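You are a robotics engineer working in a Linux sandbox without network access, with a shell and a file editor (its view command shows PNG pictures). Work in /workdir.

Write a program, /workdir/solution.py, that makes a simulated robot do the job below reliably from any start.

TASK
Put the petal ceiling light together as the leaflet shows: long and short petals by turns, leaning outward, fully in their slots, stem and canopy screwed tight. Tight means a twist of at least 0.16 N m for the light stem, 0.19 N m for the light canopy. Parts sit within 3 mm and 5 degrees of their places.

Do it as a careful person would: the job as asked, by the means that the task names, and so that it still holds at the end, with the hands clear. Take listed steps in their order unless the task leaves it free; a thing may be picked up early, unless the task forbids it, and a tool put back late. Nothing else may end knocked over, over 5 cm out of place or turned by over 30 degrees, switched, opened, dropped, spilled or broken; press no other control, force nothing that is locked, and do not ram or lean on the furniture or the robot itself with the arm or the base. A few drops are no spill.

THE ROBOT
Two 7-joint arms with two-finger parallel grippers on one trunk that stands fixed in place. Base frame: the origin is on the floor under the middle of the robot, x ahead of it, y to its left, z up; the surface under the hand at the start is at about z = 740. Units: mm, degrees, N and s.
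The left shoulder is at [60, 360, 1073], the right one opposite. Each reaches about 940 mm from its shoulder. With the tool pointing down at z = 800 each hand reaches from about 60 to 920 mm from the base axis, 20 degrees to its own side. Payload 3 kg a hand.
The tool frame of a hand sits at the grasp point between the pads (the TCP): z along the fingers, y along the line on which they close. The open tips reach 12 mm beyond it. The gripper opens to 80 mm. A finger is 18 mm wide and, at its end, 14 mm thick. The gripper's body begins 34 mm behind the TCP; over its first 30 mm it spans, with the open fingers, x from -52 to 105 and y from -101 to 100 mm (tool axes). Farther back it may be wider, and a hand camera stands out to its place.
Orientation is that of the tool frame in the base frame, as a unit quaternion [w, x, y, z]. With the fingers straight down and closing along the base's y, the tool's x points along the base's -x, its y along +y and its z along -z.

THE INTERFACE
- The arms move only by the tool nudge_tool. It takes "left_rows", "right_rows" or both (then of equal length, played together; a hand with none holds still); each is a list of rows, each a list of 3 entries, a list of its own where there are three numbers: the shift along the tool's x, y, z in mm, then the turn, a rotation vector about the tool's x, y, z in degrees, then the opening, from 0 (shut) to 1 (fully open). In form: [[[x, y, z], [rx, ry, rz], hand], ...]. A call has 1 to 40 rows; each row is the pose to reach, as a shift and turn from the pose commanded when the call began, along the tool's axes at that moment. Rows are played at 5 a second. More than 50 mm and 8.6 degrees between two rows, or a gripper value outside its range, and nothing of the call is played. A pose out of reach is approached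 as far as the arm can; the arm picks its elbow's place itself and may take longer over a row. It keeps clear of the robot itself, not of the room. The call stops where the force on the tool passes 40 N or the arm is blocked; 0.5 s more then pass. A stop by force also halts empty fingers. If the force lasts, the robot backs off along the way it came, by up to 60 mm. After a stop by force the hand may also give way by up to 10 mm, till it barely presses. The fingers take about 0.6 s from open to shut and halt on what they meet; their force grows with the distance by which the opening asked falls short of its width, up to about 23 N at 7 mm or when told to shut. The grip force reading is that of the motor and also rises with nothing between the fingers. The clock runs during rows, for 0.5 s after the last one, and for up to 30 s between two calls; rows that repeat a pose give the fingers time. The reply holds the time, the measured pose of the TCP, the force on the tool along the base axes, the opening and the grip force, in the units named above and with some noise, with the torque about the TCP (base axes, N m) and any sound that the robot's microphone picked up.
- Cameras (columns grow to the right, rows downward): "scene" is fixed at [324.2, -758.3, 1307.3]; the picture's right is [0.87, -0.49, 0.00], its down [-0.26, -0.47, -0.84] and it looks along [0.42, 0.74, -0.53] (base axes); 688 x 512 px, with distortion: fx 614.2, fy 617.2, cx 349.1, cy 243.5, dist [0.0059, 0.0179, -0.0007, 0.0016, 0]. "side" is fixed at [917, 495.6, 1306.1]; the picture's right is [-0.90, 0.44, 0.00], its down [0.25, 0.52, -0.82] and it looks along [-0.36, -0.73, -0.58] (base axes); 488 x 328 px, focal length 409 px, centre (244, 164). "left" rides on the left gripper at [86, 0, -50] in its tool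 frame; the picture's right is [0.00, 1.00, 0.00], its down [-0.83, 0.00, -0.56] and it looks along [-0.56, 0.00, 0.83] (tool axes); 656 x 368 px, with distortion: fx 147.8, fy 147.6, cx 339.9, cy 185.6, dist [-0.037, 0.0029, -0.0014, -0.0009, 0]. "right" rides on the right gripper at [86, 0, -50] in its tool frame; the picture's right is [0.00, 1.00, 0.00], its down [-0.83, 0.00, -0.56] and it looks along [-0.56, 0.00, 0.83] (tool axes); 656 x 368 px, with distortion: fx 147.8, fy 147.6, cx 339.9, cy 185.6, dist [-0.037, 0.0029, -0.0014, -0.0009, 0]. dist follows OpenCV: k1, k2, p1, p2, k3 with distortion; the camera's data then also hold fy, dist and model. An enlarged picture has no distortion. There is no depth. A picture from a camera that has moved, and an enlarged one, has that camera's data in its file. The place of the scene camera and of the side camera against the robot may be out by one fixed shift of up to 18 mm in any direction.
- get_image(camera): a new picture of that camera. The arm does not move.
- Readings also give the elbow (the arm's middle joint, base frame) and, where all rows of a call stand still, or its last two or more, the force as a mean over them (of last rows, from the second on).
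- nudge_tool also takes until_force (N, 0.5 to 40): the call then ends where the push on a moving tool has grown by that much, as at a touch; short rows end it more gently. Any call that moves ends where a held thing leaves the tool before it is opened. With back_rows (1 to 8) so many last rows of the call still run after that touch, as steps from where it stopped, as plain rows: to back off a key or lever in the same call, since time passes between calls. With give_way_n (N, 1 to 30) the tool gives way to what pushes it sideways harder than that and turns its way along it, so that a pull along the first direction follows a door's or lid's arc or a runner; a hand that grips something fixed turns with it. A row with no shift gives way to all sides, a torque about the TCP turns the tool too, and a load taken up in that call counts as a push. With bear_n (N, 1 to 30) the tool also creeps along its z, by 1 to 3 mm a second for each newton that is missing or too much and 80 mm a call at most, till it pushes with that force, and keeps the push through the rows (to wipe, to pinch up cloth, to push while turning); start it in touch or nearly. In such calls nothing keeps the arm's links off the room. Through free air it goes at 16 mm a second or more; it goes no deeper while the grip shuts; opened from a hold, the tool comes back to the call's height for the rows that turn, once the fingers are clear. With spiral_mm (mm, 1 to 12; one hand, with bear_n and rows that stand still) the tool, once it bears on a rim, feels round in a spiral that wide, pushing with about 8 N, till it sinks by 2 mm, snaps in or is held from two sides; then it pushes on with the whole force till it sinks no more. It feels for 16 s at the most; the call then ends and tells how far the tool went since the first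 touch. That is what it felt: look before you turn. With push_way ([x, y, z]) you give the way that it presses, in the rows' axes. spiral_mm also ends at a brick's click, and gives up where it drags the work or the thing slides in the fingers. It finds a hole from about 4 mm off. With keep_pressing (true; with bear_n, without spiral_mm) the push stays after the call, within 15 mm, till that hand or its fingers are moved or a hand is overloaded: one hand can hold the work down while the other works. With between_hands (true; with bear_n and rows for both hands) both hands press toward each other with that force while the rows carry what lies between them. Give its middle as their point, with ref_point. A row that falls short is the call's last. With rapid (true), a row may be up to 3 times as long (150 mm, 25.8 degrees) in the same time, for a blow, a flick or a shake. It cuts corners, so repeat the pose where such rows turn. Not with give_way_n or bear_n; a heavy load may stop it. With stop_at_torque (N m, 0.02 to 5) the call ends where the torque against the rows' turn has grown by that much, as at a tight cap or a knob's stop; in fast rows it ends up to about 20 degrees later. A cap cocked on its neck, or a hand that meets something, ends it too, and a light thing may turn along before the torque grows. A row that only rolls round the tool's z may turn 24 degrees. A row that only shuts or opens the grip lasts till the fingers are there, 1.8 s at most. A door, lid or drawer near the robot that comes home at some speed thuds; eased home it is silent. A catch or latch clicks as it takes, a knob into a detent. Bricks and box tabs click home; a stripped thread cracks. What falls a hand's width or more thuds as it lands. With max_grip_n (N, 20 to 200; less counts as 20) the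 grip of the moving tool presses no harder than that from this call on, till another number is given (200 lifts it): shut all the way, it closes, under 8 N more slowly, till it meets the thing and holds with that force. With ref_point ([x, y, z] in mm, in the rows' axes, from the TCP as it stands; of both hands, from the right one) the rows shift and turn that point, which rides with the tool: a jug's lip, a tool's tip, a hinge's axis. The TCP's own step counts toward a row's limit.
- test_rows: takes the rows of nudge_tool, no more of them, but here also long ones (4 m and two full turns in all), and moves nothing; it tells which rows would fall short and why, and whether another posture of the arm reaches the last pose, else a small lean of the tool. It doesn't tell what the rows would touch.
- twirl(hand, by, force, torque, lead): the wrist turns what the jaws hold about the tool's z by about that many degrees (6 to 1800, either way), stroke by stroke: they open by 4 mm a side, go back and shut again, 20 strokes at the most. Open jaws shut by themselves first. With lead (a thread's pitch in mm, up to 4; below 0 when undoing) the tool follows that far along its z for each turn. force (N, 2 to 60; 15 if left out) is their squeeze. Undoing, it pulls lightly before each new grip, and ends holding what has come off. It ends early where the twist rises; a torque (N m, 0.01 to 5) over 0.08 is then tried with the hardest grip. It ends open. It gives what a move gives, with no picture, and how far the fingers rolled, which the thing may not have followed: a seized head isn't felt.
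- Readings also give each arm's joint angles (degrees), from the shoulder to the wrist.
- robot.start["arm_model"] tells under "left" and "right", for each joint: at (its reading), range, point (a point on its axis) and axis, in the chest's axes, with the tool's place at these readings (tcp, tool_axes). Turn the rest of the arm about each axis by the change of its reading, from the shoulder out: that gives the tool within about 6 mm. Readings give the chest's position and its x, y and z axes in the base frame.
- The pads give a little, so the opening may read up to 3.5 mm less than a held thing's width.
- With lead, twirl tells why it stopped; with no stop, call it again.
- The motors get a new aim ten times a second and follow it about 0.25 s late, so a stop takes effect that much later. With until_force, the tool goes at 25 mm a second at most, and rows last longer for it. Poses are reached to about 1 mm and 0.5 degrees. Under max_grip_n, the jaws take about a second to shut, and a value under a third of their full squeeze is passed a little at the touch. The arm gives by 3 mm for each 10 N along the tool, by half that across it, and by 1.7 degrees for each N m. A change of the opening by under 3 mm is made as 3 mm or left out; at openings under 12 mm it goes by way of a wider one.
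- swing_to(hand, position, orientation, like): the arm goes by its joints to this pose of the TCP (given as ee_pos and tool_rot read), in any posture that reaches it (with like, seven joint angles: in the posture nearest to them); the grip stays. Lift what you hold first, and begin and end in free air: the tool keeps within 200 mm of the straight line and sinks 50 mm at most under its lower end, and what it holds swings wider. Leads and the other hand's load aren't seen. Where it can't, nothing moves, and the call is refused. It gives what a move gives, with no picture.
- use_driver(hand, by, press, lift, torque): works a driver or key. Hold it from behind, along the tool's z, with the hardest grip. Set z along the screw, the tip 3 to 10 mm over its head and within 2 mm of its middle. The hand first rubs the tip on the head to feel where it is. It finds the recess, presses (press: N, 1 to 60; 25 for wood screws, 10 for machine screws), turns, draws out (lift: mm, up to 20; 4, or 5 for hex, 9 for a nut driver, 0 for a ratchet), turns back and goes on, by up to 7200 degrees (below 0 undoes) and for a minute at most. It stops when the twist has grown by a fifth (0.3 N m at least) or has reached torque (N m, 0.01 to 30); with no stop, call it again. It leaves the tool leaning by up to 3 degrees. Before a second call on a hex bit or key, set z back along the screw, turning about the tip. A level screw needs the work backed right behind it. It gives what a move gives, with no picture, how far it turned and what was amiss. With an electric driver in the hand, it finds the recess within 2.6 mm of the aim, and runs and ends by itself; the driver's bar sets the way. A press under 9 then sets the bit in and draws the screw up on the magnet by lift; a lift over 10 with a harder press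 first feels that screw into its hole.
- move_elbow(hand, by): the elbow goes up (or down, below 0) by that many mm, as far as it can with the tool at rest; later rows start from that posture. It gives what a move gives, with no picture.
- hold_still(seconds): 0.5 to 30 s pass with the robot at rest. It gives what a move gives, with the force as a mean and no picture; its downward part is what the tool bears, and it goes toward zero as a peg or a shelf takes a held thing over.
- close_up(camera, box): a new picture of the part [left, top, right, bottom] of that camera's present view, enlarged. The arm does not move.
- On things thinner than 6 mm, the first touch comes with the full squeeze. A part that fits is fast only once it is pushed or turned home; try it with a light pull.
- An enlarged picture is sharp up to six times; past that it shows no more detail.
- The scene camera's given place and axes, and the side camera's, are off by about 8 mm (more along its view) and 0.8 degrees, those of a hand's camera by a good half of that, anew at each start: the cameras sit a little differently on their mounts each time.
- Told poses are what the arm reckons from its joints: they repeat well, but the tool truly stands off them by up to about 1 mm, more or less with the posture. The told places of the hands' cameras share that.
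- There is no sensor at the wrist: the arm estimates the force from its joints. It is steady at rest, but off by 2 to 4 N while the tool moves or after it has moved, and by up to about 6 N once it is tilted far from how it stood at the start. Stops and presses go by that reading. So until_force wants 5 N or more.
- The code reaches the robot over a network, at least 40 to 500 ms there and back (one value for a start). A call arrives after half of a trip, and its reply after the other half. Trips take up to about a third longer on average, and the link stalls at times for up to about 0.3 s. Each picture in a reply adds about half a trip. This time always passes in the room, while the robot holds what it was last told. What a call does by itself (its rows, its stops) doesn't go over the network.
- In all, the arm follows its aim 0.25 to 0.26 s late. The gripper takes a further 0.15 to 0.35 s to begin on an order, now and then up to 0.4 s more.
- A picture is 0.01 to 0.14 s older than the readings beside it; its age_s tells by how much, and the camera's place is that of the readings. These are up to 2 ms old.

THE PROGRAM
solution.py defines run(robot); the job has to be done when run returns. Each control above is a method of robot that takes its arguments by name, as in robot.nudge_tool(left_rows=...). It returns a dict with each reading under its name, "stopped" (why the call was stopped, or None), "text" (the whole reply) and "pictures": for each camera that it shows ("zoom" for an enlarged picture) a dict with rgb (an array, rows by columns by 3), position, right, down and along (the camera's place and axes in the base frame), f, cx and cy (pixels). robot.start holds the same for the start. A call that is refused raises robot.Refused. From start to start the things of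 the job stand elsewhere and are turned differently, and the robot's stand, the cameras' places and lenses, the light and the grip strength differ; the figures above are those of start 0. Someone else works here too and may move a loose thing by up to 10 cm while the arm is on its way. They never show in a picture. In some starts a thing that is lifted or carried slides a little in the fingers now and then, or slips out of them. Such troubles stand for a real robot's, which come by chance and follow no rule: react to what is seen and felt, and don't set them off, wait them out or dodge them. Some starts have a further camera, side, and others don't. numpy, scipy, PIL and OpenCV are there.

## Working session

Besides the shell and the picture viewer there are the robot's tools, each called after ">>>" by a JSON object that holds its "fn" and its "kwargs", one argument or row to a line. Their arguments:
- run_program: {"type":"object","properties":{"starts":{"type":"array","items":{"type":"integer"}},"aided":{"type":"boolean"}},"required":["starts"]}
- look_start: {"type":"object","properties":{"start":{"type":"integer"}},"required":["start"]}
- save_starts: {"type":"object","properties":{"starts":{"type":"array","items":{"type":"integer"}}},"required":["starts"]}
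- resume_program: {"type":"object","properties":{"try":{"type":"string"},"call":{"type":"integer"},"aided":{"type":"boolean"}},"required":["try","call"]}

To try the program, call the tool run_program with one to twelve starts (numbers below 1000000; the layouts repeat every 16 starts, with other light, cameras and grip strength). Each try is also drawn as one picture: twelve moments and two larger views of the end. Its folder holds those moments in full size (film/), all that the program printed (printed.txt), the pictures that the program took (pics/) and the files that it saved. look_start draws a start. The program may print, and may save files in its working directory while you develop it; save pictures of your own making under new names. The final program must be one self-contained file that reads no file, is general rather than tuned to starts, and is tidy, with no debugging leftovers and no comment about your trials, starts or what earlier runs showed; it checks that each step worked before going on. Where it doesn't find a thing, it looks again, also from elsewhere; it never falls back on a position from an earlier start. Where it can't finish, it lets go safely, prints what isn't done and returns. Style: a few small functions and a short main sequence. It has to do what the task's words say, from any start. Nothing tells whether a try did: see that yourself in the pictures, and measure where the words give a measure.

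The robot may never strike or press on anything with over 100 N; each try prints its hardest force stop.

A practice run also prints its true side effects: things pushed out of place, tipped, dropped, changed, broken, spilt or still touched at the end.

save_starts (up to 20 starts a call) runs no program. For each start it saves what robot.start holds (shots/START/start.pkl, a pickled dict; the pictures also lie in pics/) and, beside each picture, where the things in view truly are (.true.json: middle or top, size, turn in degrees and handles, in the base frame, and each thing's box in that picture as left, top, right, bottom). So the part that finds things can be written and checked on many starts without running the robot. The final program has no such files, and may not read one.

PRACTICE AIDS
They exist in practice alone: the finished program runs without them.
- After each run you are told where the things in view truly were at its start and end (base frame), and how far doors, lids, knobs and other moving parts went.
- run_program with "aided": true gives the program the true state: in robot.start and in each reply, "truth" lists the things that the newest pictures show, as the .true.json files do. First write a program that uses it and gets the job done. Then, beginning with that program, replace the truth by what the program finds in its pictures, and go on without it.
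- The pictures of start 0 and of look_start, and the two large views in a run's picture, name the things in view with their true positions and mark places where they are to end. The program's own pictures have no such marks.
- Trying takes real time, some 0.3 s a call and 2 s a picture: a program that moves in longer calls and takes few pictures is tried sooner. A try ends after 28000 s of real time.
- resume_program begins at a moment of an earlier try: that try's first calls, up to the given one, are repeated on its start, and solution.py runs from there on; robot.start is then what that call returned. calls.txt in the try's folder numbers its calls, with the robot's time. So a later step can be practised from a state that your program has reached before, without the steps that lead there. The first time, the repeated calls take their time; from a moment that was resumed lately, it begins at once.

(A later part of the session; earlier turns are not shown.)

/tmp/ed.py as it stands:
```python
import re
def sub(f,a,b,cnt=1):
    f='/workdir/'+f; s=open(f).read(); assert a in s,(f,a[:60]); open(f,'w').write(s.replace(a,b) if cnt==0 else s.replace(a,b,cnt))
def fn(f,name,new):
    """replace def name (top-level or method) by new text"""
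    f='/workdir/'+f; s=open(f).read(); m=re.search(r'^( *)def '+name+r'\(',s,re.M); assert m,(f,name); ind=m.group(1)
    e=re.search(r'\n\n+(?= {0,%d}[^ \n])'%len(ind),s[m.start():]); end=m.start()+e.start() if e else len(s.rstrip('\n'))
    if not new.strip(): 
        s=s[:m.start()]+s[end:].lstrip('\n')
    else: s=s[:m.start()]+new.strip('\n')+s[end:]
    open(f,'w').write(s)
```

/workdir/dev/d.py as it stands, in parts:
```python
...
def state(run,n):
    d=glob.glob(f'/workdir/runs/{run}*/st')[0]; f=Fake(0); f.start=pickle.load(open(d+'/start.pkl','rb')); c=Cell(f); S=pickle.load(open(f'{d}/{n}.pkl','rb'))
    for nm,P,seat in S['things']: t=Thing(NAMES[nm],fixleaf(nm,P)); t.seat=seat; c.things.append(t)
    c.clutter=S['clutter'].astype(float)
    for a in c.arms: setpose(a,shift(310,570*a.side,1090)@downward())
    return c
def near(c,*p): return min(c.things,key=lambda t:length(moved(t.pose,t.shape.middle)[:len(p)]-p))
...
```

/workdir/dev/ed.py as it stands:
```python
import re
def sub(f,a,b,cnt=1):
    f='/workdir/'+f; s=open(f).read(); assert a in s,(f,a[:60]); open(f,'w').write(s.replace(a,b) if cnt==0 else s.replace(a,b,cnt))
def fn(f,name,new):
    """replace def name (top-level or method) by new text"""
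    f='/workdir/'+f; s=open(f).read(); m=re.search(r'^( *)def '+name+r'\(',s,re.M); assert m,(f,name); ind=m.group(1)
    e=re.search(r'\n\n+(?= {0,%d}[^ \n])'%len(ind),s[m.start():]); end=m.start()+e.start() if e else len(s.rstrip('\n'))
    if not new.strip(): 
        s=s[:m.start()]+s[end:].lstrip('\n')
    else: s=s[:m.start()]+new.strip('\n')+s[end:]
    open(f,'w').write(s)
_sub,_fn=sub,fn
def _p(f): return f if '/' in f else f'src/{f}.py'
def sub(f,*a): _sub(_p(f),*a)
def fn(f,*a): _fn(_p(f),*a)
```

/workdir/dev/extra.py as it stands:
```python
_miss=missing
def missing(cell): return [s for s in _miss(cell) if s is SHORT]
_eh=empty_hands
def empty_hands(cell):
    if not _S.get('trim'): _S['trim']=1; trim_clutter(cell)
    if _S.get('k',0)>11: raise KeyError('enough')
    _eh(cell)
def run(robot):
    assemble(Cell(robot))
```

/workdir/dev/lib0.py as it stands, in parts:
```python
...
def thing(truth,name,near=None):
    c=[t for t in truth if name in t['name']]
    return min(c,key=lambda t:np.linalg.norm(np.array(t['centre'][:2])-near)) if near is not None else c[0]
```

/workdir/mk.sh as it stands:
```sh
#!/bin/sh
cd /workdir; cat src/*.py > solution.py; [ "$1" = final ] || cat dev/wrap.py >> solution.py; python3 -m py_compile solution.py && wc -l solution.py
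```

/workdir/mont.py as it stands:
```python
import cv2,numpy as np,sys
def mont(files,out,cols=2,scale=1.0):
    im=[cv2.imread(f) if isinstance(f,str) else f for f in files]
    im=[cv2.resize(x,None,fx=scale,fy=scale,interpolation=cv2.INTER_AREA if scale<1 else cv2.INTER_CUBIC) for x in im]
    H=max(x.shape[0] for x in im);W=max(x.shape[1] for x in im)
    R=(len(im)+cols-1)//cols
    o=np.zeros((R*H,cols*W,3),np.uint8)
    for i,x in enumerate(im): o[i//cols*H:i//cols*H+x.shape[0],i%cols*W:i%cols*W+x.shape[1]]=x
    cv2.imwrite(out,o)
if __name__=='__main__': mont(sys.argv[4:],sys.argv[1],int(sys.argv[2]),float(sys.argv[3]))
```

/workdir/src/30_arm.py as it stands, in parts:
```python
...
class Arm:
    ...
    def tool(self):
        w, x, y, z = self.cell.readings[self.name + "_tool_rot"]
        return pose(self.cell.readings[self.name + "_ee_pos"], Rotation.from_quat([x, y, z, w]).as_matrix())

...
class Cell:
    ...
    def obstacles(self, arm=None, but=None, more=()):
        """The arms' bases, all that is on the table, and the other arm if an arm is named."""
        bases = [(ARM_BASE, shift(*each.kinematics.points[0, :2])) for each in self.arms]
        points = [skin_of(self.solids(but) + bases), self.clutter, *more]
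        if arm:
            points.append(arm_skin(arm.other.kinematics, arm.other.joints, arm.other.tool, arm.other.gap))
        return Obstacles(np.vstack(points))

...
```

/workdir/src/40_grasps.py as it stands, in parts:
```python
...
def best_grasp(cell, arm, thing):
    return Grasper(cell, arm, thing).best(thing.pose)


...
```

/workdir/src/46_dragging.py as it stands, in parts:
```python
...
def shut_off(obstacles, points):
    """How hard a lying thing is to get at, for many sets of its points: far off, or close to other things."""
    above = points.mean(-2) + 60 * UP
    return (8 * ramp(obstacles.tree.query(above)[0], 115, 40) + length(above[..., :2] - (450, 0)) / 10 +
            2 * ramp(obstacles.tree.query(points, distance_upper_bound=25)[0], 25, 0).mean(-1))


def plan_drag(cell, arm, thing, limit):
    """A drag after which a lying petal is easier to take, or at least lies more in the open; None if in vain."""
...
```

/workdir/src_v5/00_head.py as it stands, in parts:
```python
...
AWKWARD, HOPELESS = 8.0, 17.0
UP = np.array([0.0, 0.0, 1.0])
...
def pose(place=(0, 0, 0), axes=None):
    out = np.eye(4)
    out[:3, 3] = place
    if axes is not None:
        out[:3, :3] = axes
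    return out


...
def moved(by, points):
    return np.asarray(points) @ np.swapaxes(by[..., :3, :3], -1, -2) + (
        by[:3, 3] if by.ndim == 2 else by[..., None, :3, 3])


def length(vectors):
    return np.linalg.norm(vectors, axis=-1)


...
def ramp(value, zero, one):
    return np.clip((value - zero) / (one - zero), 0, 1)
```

```bash
cd /workdir && cat src/00_head.py src/05_shapes.py
```

```text
"""Put the petal ceiling light together: ring, short petals, long petals, stem, canopy.

The parts are found by fitting their shapes to the outlines in the hand cameras' pictures.
Poses are 4 x 4 matrices in the base frame; lengths are in mm and angles in degrees.
"""
import collections
import contextlib
import copy
import functools
import itertools

import cv2
import numpy as np
from scipy import ndimage
from scipy.spatial import cKDTree
from scipy.spatial.transform import Rotation

TABLE, TABLE_EDGE = 740.0, 295.0
HANDS = ("right", "left")
ARM_RADIUS = 68.0
APPROACH, HOVER = 60.0, 35.0
PITCH = 1.25
AWKWARD, HOPELESS = 8.0, 17.0
UP = np.array([0.0, 0.0, 1.0])


class Trouble(Exception):
    """A step did not work out."""


class Lost(Trouble):
    """The table is not as it was thought to be."""


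# ---------------------------------------------------------------- geometry

def pose(place=(0, 0, 0), axes=None):
    out = np.eye(4)
    out[:3, 3] = place
    if axes is not None:
        out[:3, :3] = axes
    return out


def shift(x=0.0, y=0.0, z=0.0):
    return pose((x, y, z))


def shifts(places):
    out = np.tile(np.eye(4), (len(places), 1, 1))
    out[:, :3, 3] = places
    return out


def turn(x=0.0, y=0.0, z=0.0):
    """The pose that turns by a rotation vector."""
    return pose(axes=cv2.Rodrigues(np.radians([x, y, z], dtype=float))[0])


def twist(of):
    """Shift and rotation vector of a pose."""
    return np.r_[of[:3, 3], Rotation.from_matrix(of[:3, :3]).as_rotvec(degrees=True)]


def untwist(six):
    return shift(*six[:3]) @ turn(*six[3:6])


def inverse(of):
    return np.linalg.inv(of)


def moved(by, points):
    return np.asarray(points) @ np.swapaxes(by[..., :3, :3], -1, -2) + (
        by[:3, 3] if by.ndim == 2 else by[..., None, :3, 3])


def length(vectors):
    return np.linalg.norm(vectors, axis=-1)


def unit(vectors):
    vectors = np.asarray(vectors, float)
    return vectors / (length(vectors)[..., None] + 1e-12)


def tool_pose(place, along, closing):
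    """The tool at a place, fingers along one direction, closing as near as may be along another."""
    z = unit(along)
    x = unit(np.cross(closing, z))
    return pose(place, np.c_[x, np.cross(z, x), z])


def downward(yaw=0.0, pitch=0.0):
    """Fingers down; with yaw 0 the camera looks ahead, and pitch swings the fingers that way."""
    return turn(z=yaw) @ turn(y=180 - pitch)


def spins(step, up_to=360):
    return [turn(z=angle) for angle in range(0, up_to, step)]


def ramp(value, zero, one):
    return np.clip((value - zero) / (one - zero), 0, 1)


# ---------------------------------------------------------------- shapes of the things

class Shape:
    """A body lofted through cross sections, with points along its edges and on its skin.

    `marks` are closed lines on upward faces (slots, holes, rims) that show in pictures too.
    """

    def __init__(self, name, colour, sections, marks=(), spacing=2.5):
        self.name, self.colour = name, colour
        self.sections = np.array(sections, float)
        rings, corners = self.sections.shape[:2]
        self.vertices = self.sections.reshape(-1, 3)
        self.middle = (self.vertices.min(0) + self.vertices.max(0)) / 2
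        self.radius = length(self.vertices - self.middle).max()
        index = np.arange(rings * corners).reshape(rings, corners)
        beside = np.roll(index, -1, 1)
        quads = np.stack([index[:-1], beside[:-1], beside[1:], index[1:]], -1).reshape(-1, 4)
        self.faces = list(quads) + [index[0, ::-1], index[-1]]
        self.normals = np.array([unit(np.cross(corners, np.roll(corners, -1, 0)).sum(0))
                                 for corners in (self.vertices[face] for face in self.faces)])
        self.edges = self._edge_points(spacing)
        self.marks = self._mark_points(marks, spacing)
        skin = np.vstack([polygon_points(self.vertices[face], spacing) for face in self.faces])
        self.skin = thinned(skin, spacing)
        self.probe = thinned(skin, 7)

    def _edge_points(self, spacing):
        """Rows of: point, direction, and the normals of the two faces that meet there."""
        normals = {}
        for face, normal in zip(self.faces, self.normals):
            for ends in zip(face, np.roll(face, -1)):
                normals.setdefault(tuple(sorted(ends)), []).append(normal)
        return np.array([[point, unit(self.vertices[b] - self.vertices[a]), *pair]
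                         for (a, b), pair in normals.items()
                         for point in line_points(self.vertices[a], self.vertices[b], spacing)])

    @staticmethod
    def _mark_points(marks, spacing):
        return np.array([[point, unit(b - a)] for line in marks
                         for a, b in zip(line, np.roll(line, -1, 0))
                         for point in line_points(a, b, spacing)]).reshape(-1, 2, 3)


def line_points(a, b, spacing):
    count = max(1, round(length(b - a) / spacing))
    return a + np.outer((np.arange(count) + 0.5) / count, b - a)


def polygon_points(corners, spacing):
    """Points all over a convex polygon."""
    middle = corners.mean(0)
    steps = int(length(corners - middle).max() / spacing) + 1
    rings = [middle + (corners - middle) * (k + 1) / steps for k in range(steps)]
    return np.vstack([corners] + [line_points(a, b, spacing) for ring in rings[::-1]
                                  for a, b in zip(ring, np.roll(ring, -1, 0))])


def thinned(points, cell):
    _, first = np.unique(np.floor(points / cell).astype(int), axis=0, return_index=True)
    return points[first]


def circle(radius, height, corners=36):
    angle = np.arange(corners) * 2 * np.pi / corners
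    return np.c_[radius * np.cos(angle), radius * np.sin(angle), np.full(corners, height)]


def oblong(thick, wide, height=0.0):
    return np.array([[u * thick / 2, v * wide / 2, height]
                     for u, v in ((1, -1), (1, 1), (-1, 1), (-1, -1))])


def block_shape(name, colour, size, spacing=4.0):
    return Shape(name, colour, [oblong(*size[:2]), oblong(*size)], spacing=spacing)


def round_shape(name, colour, outline, marks=()):
    return Shape(name, colour, [circle(r, z) for r, z in outline], marks)


def creased(thick, wide, height=0.0, crease=0.0):
    """An oblong whose middle stands out along x."""
    return np.array([[u * thick / 2 + crease * (0.5 - abs(v)), v * wide / 2, height]
                     for u in (1, -1) for v in (-u, 0, u)])


def petal_shape(name, colour, blade):
    """Origin at the root of the tab, z up along the tab, x the way the blade leans.

    `blade` lists x, z and width where its facets meet.
    """
    slope = np.degrees(np.arctan2(*np.diff(np.array(blade)[:, :2], axis=0).T))
    slope = np.r_[slope[0], (slope[:-1] + slope[1:]) / 2, slope[-1]]
    sections = [creased(1.7, 11, -TAB_LENGTH), creased(3.2, TAB_WIDTH, 1.5 - TAB_LENGTH), creased(3.2, TAB_WIDTH)]
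    sections += [moved(shift(x, 0, z) @ turn(y=lean), creased(1.3, width, 0, 1.55))
                 for (x, z, width), lean in zip(blade, slope)]
    shape = Shape(name, colour, sections)
    shape.spine = np.array([(0, -TAB_LENGTH, TAB_WIDTH)] + blade)
    return shape


TAB_WIDTH, TAB_LENGTH = 12.9, 20.0
HUB_TOP, POST_TOP, RING_HEIGHT, STEM_HEIGHT, STUD, CANOPY_HEIGHT = 26.0, 64.0, 30.0, 138.0, 8.0, 36.0
SLOTS = [turn(z=36 * k) @ shift(40, 0, HUB_TOP) for k in range(10)]

SHORT = petal_shape("short petal", "copper", [
    (0.6, 0.4, 13.8), (5.66, 4.46, 19.87), (20.1, 15.3, 26.17), (34.41, 30.4, 34.26), (44.46, 49.8, 39.13),
    (48.05, 67.65, 34.24), (48.87, 83.43, 6.4)])
LONG = petal_shape("long petal", "brass", [
    (1.0, 0.8, 13.8), (7.89, 7.9, 19.78), (28.07, 23.06, 31.96), (47.94, 44.01, 41.9), (61.93, 71.09, 47.94),
    (66.87, 96.03, 41.97), (67.85, 118.04, 7.95)])
PETALS = (SHORT, LONG)
HUB = round_shape("hub", "brass", [(52, 8), (52, HUB_TOP)],
                  [moved(slot, oblong(3.5, 13.6)) for slot in SLOTS] + [circle(52, HUB_TOP)])
POST = round_shape("post", "brass", [(4, HUB_TOP), (4, POST_TOP)])
RING = round_shape("ring", "white", [(24, 0), (24, RING_HEIGHT)],
                   [circle(4.5, RING_HEIGHT, 16), circle(24, RING_HEIGHT)])
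STEM = round_shape("stem", "brass", [(11, 0), (11, 18), (9.4, 20), (9.4, 98), (11, 100), (11, 130),
                                     (3.7, 130.1), (3.7, STEM_HEIGHT)])
CANOPY = round_shape("canopy", "canopy", [(16, 0), (16, 13), (21, 13.1), (26.3, 17), (28, 21), (28, CANOPY_HEIGHT)],
                     [circle(26, CANOPY_HEIGHT), circle(4, CANOPY_HEIGHT, 16)])
LAMP = round_shape("lamp", None, [(52, 0), (110, 100), (110, 150), (28, 222)])
RACK = block_shape("rack", "wood", (300, 91, 22))
BOARD = block_shape("board", "wood", (240, 64, 8))
LEAFLET = Shape("leaflet", "white", [oblong(4, 420) + end for end in ((2, 0, 5.5), (150.5, 0, 262.5))], spacing=6)
FOOT = Shape("leaflet's foot", "white", [oblong(152, 420, z) + (78, 0, 0) for z in (1, 6)], spacing=6)

# The parts in the leaflet's order, how far each goes into its seat, and where the round ones sit.
PARTS = {RING: 1, SHORT: 5, LONG: 5, STEM: 1, CANOPY: 1}
ROUND, SCREWED = (RING, STEM, CANOPY), (STEM, CANOPY)
ENTRY = {RING: POST_TOP - HUB_TOP, SHORT: 16.0, LONG: 16.0, STEM: 9.0, CANOPY: 9.0}
SEAT_HEIGHT = {RING: HUB_TOP, STEM: HUB_TOP + RING_HEIGHT, CANOPY: HUB_TOP + RING_HEIGHT + STEM_HEIGHT - STUD}

# Parts of a hand in its tool frame, as ranges of x, y and z; a finger's y counts from its pad.
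FINGER = [((-9, 9), (0, 15), (4, 12)), ((-9.5, 9.5), (0, 18), (-4, 4)), ((-10, 10), (0, 21), (-13, -4)),
          ((-10.5, 10.5), (0, 26), (-34, -13))]
PALM = [((-20, 20), (-102, 102), (-60, -34)), ((-28, 28), (-102, 102), (-160, -60)),
        ((-52, -20), (-16, 16), (-80, -40)), ((20, 106), (-13, 13), (-90, -43)), ((-48, 48), (-48, 48), (-290, -98))]
# Balls inside those parts: x, y, z and radius.
FINGER_BALLS = [(0, 7.5, 4.5, 8.5), (0, 9, -3, 9.5), (0, 11, -13, 10.5), (0, 15, -24, 11.5)]
PALM_BALLS = [(0, 82, -54, 24), (0, 50, -54, 24), (0, 17, -54, 24), (93, 0, -56, 18), (65, 0, -56, 18),
              (37, 0, -56, 18), (-39, 0, -53, 18), (0, 74, -88, 33), (0, 74, -131, 33), (93, 0, -77, 18),
              (0, 0, -146, 52)]


def box_shape(ranges):
    (left, right), (near, far), heights = ranges
    middle = ((left + right) / 2, (near + far) / 2, 0)
    return Shape("hand", None, [oblong(right - left, far - near, z) + middle for z in heights], spacing=5)


ARM_BASE = Shape("arm's base", None, [circle(r, z, 16) for r, z in (
    (112, TABLE), (86, 900), (86, 1000), (102, 1030), (102, 1140))], spacing=14)
PALM_SHAPES = list(map(box_shape, PALM))
FINGER_SHAPE = Shape("finger", None, [oblong(18, far - near, z) + (0, (near + far) / 2, 0) for z, near, far in (
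    (-34, 12, 27), (-22.1, 12, 27), (-22, 17, 27), (-5.7, 8.5, 17), (-5.6, 0, 17), (12, 0, 14.5))], spacing=4)


def hand_solids(tool, gap):
    fingers = [(FINGER_SHAPE, tool @ turn(z=side) @ shift(y=gap / 2)) for side in (0, 180)]
    return fingers + [(shape, tool) for shape in PALM_SHAPES]
```

```bash
cd /workdir/dev && cat > p.py <<'EOF'
from ed import *
fn('46_dragging','shut_off','''def shut_off(obstacles, points):
    """How hard a lying thing is to get at, for many sets of its points: far off, or close to other things."""
    above = points.mean(-2) + 60 * UP
    return (length(above[..., :2] - (450, 0)) / 10 + np.maximum(length(above[..., :2]) - 880, 0) / 3 +
            8 * ramp(obstacles.tree.query(above)[0], 115, 40) +
            2 * ramp(obstacles.tree.query(points, distance_upper_bound=25)[0], 25, 0).mean(-1))
''')
EOF
python3 p.py; rm -f extra.py.bak; cp extra.py extra_l10.py; cd .. && ./mk.sh && cd dev && ls ../runs/029_start122/st | tr '\n' ' '; cat > t40.py <<'EOF'
from d import *
run,n,x,y,steps=sys.argv[1],*map(int,sys.argv[2:6])
cell=state(run,n); thing=near(cell,x,y); arm=cell.arms[1]
for k in range(steps):
    t=time.time(); g=best_grasp(cell,arm,thing)[0]; print('at',moved(thing.pose,thing.shape.middle).round(),thing.pose[:3,2].round(2),'grasp',g,flush=True)
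    if g<AWKWARD: break
    p=plan_drag(cell,arm,thing,g)
    if not p: print('none'); break
    print('   ',p.spot.round(),p.way.round(),p.opening,p.tool[:3,2].round(2),round(time.time()-t),flush=True); thing.pose=p.poses[0]
EOF
(timeout 500 python3 t40.py 037_start170 474 936 260 6 > ../v/a.txt 2>&1 &) ; timeout 500 python3 t40.py 037_start170 506 959 239 4; cat ../v/a.txt
```

```text
2413 solution.py
109.pkl 162.pkl 231.pkl 296.pkl 323.pkl 349.pkl 379.pkl 444.pkl 468.pkl 490.pkl 515.pkl 517.pkl 541.pkl 566.pkl 632.pkl 673.pkl 716.pkl 75.pkl 757.pkl 822.pkl 874.pkl 897.pkl 961.pkl 983.pkl F306.pkl F453.pkl F865.pkl F904.pkl F915.pkl F916.pkl F920.pkl F921.pkl F976.pkl T517.pkl start.pkl at [959. 239. 747.] [-0.79  0.35 -0.5 ] grasp inf
    [936. 250. 757.] [-10.  -6.   0.] 0.0 [ 0.7   0.12 -0.7 ] 49
at [949. 233. 747.] [-0.79  0.35 -0.5 ] grasp inf
    [925. 244. 757.] [-46. -12.   0.] 0.0 [ 0.62  0.08 -0.78] 33
at [902. 221. 747.] [-0.79  0.35 -0.5 ] grasp 8.32031766095955
none
at [936. 260. 753.] [-0.46  0.87 -0.19] grasp inf
    [928. 256. 761.] [-17.  17.   0.] 0.0 [ 0.63 -0.04 -0.77] 31
at [918. 278. 753.] [-0.59  0.78 -0.19] grasp inf
    [921. 270. 759.] [-17.   5.   0.] 0.0 [ 0.56 -0.04 -0.83] 28
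at [901. 283. 753.] [-0.59  0.78 -0.19] grasp inf
    [914. 272. 757.] [-17.   5.   0.] 0.0 [ 0.44 -0.02 -0.9 ] 22
at [881. 284. 753.] [-0.76  0.63 -0.19] grasp inf
    [889. 286. 746.] [-25. -93.   0.] 80.0 [ 0.28 -0.12 -0.95] 10
at [862. 201. 753.] [ 0.5   0.85 -0.19] grasp inf
```

```bash
cd /workdir && cat dev/resume.txt
```

```text
/workdir/runs/036_start170/st/464.pkl
```

>>> {"fn": "resume_program", "kwargs": {
  "try": "036_start170",
  "call": 464
}}

```text
start 170: the program ran to its end; ended at 1782 s after 311 calls; force stops 0; side effects: none; picture: runs/038_start170/film.png
truly, at the start (base frame, mm): ceiling light hub middle [592.0, -42.0, 772.0], turned -127.0 degrees; long brass petal middle [441.0, -98.0, 746.0], turned -101.0 degrees; long brass petal middle [656.0, -281.0, 813.0], turned -91.0 degrees; long brass petal middle [718.0, -282.0, 813.0], turned -91.0 degrees; long brass petal middle [780.0, -283.0, 813.0], turned -91.0 degrees; long brass petal middle [842.0, -285.0, 813.0], turned -91.0 degrees; short copper petal middle [937.0, 260.0, 752.0], turned -159.0 degrees; short copper petal middle [781.0, 211.0, 773.0], turned 73.0 degrees; short copper petal middle [653.0, 140.0, 748.0], turned 171.0 degrees; short copper petal middle [638.0, 220.0, 797.0], turned 91.0 degrees; short copper petal middle [581.0, 122.0, 746.0], turned -134.0 degrees; opal light ring middle [719.0, -72.0, 755.0], turned 148.0 degrees; light stem middle [826.0, -64.0, 817.0], turned 94.0 degrees; light canopy middle [831.0, -144.0, 766.0], turned 94.0 degrees; brass petal block middle [718.0, -274.0, 751.0], turned -91.0 degrees; miniature lamp middle [685.0, 325.0, 757.0], turned -94.0 degrees
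truly, at the end (base frame, mm): ceiling light hub middle [592.0, -42.0, 772.0], turned -127.0 degrees; long brass petal middle [441.0, -98.0, 746.0], turned -101.0 degrees; long brass petal middle [656.0, -281.0, 813.0], turned -91.0 degrees; long brass petal middle [718.0, -282.0, 813.0], turned -91.0 degrees; long brass petal middle [780.0, -283.0, 813.0], turned -91.0 degrees; long brass petal middle [842.0, -285.0, 813.0], turned -91.0 degrees; short copper petal middle [554.0, 11.0, 801.0], turned 125.0 degrees; short copper petal middle [655.0, -64.0, 801.0], turned -19.0 degrees; short copper petal middle [632.0, 11.0, 801.0], turned 53.0 degrees; short copper petal middle [529.0, -62.0, 801.0], turned -163.0 degrees; short copper petal middle [591.0, -108.0, 801.0], turned -91.0 degrees; opal light ring middle [593.0, -43.0, 781.0], turned -30.0 degrees; light stem middle [826.0, -64.0, 817.0], turned 94.0 degrees; light canopy middle [831.0, -144.0, 766.0], turned 94.0 degrees; light parts board middle [826.0, -64.0, 749.0], turned -86.0 degrees; copper petal block middle [699.0, 223.0, 751.0], turned 91.0 degrees
calls 775 elb21 t1781 cpu382 mem360 [1, 5, 0, 0, 0] ['564:short petal cannot be looked at', '673:short petal cannot be looked at']
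```

```bash
cd /workdir && rm -f dev/extra.py dev/resume.txt && cat src/50_main.py src/48_mounting.py
```

```text
# ---------------------------------------------------------------- the job

def loose_parts(cell, shapes):
    return [thing for shape in shapes for thing in cell.of(shape) if thing.seat is None and not at_seat(cell, thing)]


def shut_in(cell):
    """The stem and the canopy, if the parts that go on before them would make them hard to take."""
    later = copy.copy(cell)
    later.things = [thing for thing in cell.things if thing.shape not in PETALS]
    later.things += [Thing(LONG, cell.hub.pose @ slot) for slot in SLOTS]
    for thing in loose_parts(cell, SCREWED):
        now, then = (min(best_grasp(each, arm, thing)[0] for arm in cell.arms) for each in (cell, later))
        if then > max(AWKWARD - 1, now + 1):
            yield thing
        later.things.remove(thing)
        later.things.append(Thing(thing.shape, cell.hub.pose @ shift(z=SEAT_HEIGHT[thing.shape])))


def in_the_way(cell, petals):
    """The parts that have to be put elsewhere before one of the petals goes in."""
    if any(final_grasps(cell, arm, thing) for arm in cell.arms for thing in petals):
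        return list(shut_in(cell))
    near = [thing for thing in loose_parts(cell, PARTS) if hub_distance(cell, thing) < 190]
    if not near:
        raise Lost(f"no slot for a {petals[0].shape.name} can be reached")
    return near


def choose(cell, shape):
    """What to do next for a shape: the step, the arm and the part.

    Parts near the hub go first, as the petals on it will hang over them.
    """
    loose = [thing for thing in cell.of(shape) if thing.seat is None]
    if not loose:
        raise Lost(f"no loose {shape.name} is to be seen")
    for thing in loose:
        if at_seat(cell, thing):
            return mount, arm_for_hub(cell, thing.attempts), thing
    others = in_the_way(cell, loose) if shape in PETALS else []

    def effort(arm, thing):
        reach = length(thing.pose[:2, 3] - arm.kinematics.points[0, :2])
        return (min(best_grasp(cell, arm, thing)[0], 7 + reach / 100) + min(hub_distance(cell, thing), 200) / 12 +
                thing.attempts[arm] + 200 * (reach > 900))

    arm, thing = min(itertools.product(cell.arms, others or loose), key=lambda option: effort(*option))
    return move_aside if others else mount, arm, thing


def arm_for_hub(cell, attempts):
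    """The arm that works over the hub most easily, unless it has tried too often."""
    above = shift(z=150) @ cell.hub.pose @ downward()
    return min(cell.arms, key=lambda arm: arm.strain(above)[0][0] + attempts[arm])


def hub_distance(cell, thing):
    return length((moved(thing.pose, thing.shape.middle) - cell.hub.pose[:3, 3])[:2])


def seat_under(cell, thing, depth=3, height=1.5, aside=2.5, degrees=5):
    """The free seat that a part is in, within limits; None if there is none."""
    for seat in free_seats(cell, thing.shape):
        error, angle = off_seat(cell, thing, seat)
        if length(error[:2]) < aside and -depth < error[2] < height and angle < degrees:
            return seat
    return None


def at_seat(cell, thing):
    """Whether a part seems to be in a seat, if not all the way. A pull on a screwed one might lift the hub."""
    return seat_under(cell, thing, 14, 14, 6, 12) is not None


def examine(cell, arm, thing):
    """Look at a part closely, and at the hub too if it is near; gives the views."""
    views = views_of(cell, arm, thing)
    locate(cell, thing, views)
    if length(thing.pose[:2, 3] - cell.hub.pose[:2, 3]) < 60:
        locate_hub(cell, arm, views)
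    for view in views:
        cell.clutter = carved(cell.clutter, view, cell.solids())
    return views


def bring(cell, arm, thing, views):
    """Take a part and bring it to its seat, passing it on where needed; gives the arm that holds it there.

    A part that is not held as it has to be, as a screwed one is along its axis, is put down to be taken anew.
    """
    grasp = pick(cell, arm, thing, views)
    if grasp is None:
        return None
    for passes in itertools.count():
        hold = inverse(arm.grip)
        askew = thing.shape in SCREWED and hold[2, 2] > -np.cos(np.radians(3.5))
        if grasp.final and not askew and np.isfinite(seat_costs(cell, arm, thing, [hold]).min()):
            insert(cell, arm)
            return arm
        thing.misfits[arm] += grasp.final
        if passes == 4 or (thing.shape in ROUND and hold[2, 2] < -0.52):
            break
        arm, grasp = hand_over(cell, arm)
    set_down(cell, arm)
    return None


def mount(cell, arm, thing):
    """Get a part into its seat, or at least a step nearer to that."""
    screwed, views = thing.shape in SCREWED, examine(cell, arm, thing)
    if screwed and at_seat(cell, thing):
        grip_on_axis(cell, arm, thing)
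    elif seat_under(cell, thing) is None:
        arm = bring(cell, arm, thing, views)
        if arm is None:
            return
    if arm.is_shut:
        if screwed:
            run_down(cell, arm)
        let_go(arm)
        examine(cell, arm, thing)
    seat = seat_under(cell, thing)
    if seat is not None and (not screwed or tighten(cell, arm, thing)):
        thing.seat = seat


def move_aside(cell, arm, thing):
    if pick(cell, arm, thing, examine(cell, arm, thing)):
        set_down(cell, arm)
        examine(cell, arm, thing)


def install(cell, shape):
    step, arm, thing = choose(cell, shape)
    thing.attempts[arm] += 5
    arm.other.park()
    step(cell, arm, thing)
    thing.attempts[arm] -= 4


def empty_hands(cell):
    """Put down what the hands still hold."""
    for arm in sorted(cell.arms, key=lambda arm: arm.held is not None):
        if arm.held and arm.gap > 0.5:
            arm.other.park()
            set_down(cell, arm)
        elif arm.is_shut:
            let_go(arm, 30)


def missing(cell):
    return [shape for shape, count in PARTS.items() if len(cell.mounted(shape)) < count]


def check_seats(cell):
    """Look at the lamp from three sides; a petal that is not seen in its seat counts as loose again."""
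    arm = arm_for_hub(cell, collections.Counter())
    arm.other.park()
    views = views_of(cell, arm, Thing(LAMP, cell.hub.pose), 3, 0)
    locate_hub(cell, arm, views)
    for thing in cell.mounted(SHORT) + cell.mounted(LONG):
        where, support = cell.refit(thing, views)
        error, angle = off_seat(cell, Thing(thing.shape, where), thing.seat)
        if support < 0.25 or (support > 0.6 and (length(error[:2]) > 6 or error[2] > 3 or angle > 8)):
            thing.pose, thing.seat = where, None


def assemble(cell):
    """Mount part after part; after a surprise, look over the table again. Gives the troubles that were met."""
    troubles, look_again, checked = [], True, False
    for _ in range(120):
        try:
            empty_hands(cell)
            if look_again:
                take_stock(cell)
                look_again = False
            if missing(cell) == [STEM, CANOPY] and not checked:
                checked = True
                check_seats(cell)
            if not missing(cell) or len(troubles) > 24:
                break
            install(cell, missing(cell)[0])
        except (Trouble, ValueError, IndexError) as trouble:
            troubles.append(str(trouble))
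            look_again = look_again or type(trouble) is not Trouble
    return troubles


def stand_back(arm):
    """Lower what the hand may still hold till it rests, let go of it and draw back."""
    with contextlib.suppress(Trouble):
        if arm.held:
            arm.touch(shift(z=TABLE - arm.tool[2, 3]) @ arm.tool)
            let_go(arm)
    with contextlib.suppress(Trouble):
        arm.park()


def run(robot):
    cell = Cell(robot)
    troubles = assemble(cell)
    if not missing(cell):
        with contextlib.suppress(Trouble):
            check_seats(cell)
    for arm in cell.arms:
        stand_back(arm)
    if missing(cell):
        print("Not done:", ", ".join(shape.name for shape in missing(cell)), "-", *troubles[-1:])
# ---------------------------------------------------------------- mounting the parts

def off_seat(cell, thing, seat):
    """The shift of a part's lower end from a seat, and the angle by which it is out."""
    end = shift(z=thing.shape.vertices[:, 2].min())
    error = inverse(cell.hub.pose @ seat @ end) @ thing.pose @ end
    angles = twist(error)[3:] if thing.shape in PETALS else np.degrees(np.arccos(min(error[2, 2], 1)))
    return error[:3, 3], np.linalg.norm(angles)


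def line_up(cell, arm, seat):
    """Bring the held part just over a seat, going by pictures of both from the same spot."""
    thing = arm.held
    for height in (8, 5, 5, 5):
        locate_hub(cell, arm)
        look_at_held(cell, arm)
        error, angle = off_seat(cell, thing, seat)
        if length(error[:2]) < 9 and angle < 2 and error[2] < ENTRY[thing.shape] + 12:
            break
        arm.move(cell.hub.pose @ seat @ shift(z=ENTRY[thing.shape] + height) @ inverse(arm.grip), step=8)


def insert(cell, arm):
    """Bring the held part into the easiest free seat, or onto its thread.

    A petal first touches down beside its slot: that tells how far its tab is from the camera.
    """
    thing, entry = arm.held, ENTRY[arm.held.shape]
    seat = free_seats(cell, thing.shape)[seat_costs(cell, arm, thing, [inverse(arm.grip)]).argmin()]

    def tool_at(height, aside=(0, 0)):
        return cell.hub.pose @ seat @ shift(*aside, height) @ inverse(arm.grip)

    arm.travel(tool_at(entry + HOVER))
    tries = [(0, 0), (0, 0), (0, 1.4), (0, -1.4), (0.9, 0), (-0.9, 0), (0, 2.6), (0, -2.6)]
    for aside in [(-7, 0)] * (thing.shape in PETALS) + tries:
        line_up(cell, arm, seat)
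        arm.move(tool_at(entry + 4, aside), within=0.25)
        arm.touch(tool_at(-6, aside))
        height = off_seat(cell, thing, seat)[0][2]
        if aside in tries and height < (entry + 3 if thing.shape in SCREWED else 3):
            return
        if height > entry - 10:
            sight = (cell.hub.pose @ seat)[:3, 3] - (arm.tool @ arm.mount)[:3, 3]
            arm.hold(shift(*sight / sight[2] * (entry - height)) @ thing.pose)
        arm.move(shift(z=5 + max(0, entry - height)) @ arm.tool, step=4)
    arm.move(shift(z=HOVER) @ arm.tool)
    raise Trouble(f"the {thing.shape.name} does not go in")


def run_down(cell, arm):
    """Turn a part down its thread till the twist rises."""
    arm.held = None
    for _ in range(5):
        if cell.call("twirl", hand=arm.name, by=900, force=10, torque=0.07, lead=PITCH)["stopped"]:
            break
    arm.opening = min(arm.gap + 4, 80)


def hub_follows(cell, arm, presses):
    """Turn the gripped part on in short strokes, pressing down so hard in each; tells whether the hub came along."""
    locate_hub(cell, arm)
    start = cell.hub.pose
    for press in presses:
        last = cell.hub.pose
        arm.play(parts_of(np.array([0, 0, 0, 0, 0, 7.0]), 1), **({"bear_n": press} if press else {}))
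        locate_hub(cell, arm)
        in_all, just_now = (twist(inverse(cell.hub.pose) @ before)[5] for before in (start, last))
        if in_all > (4.5 if just_now > 2.5 else 9):
            return True
    return False


def grip_on_axis(cell, arm, thing):
    """Take hold of a part that stands on its thread, with the wrist wound back."""
    grasp = next(grasp for grasp in grasps_of(thing.shape) if grasp.final)
    middle = shift(*cell.hub.pose[:2, 3], moved(thing.pose, grasp.tool[:3, 3])[2])
    tools = np.array([middle @ downward(yaw) for yaw in range(0, 360, 10)])
    goal = tools[np.argmin(sum(arm.strain(tools @ turn(z=angle))[0] for angle in (0, 75, 150)))]
    arm.set_opening(grasp.opening)
    arm.travel(goal @ shift(z=-APPROACH))
    arm.move(goal, within=0.3)
    arm.set_opening(0)


def tighten(cell, arm, thing):
    """Turn a part on till the hub turns along or the fingers slip; either takes more than the twist asked for.

    The canopy's twist also goes through the stem. The hub is pressed down for it, and has to be seen to turn.
    """
    grip_on_axis(cell, arm, thing)
    followed = hub_follows(cell, arm, [0] * 6 if thing.shape is STEM else [8] * 13 + [6] * 3 + [4] * 3)
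    let_go(arm, APPROACH)
    return followed or thing.shape is STEM
```

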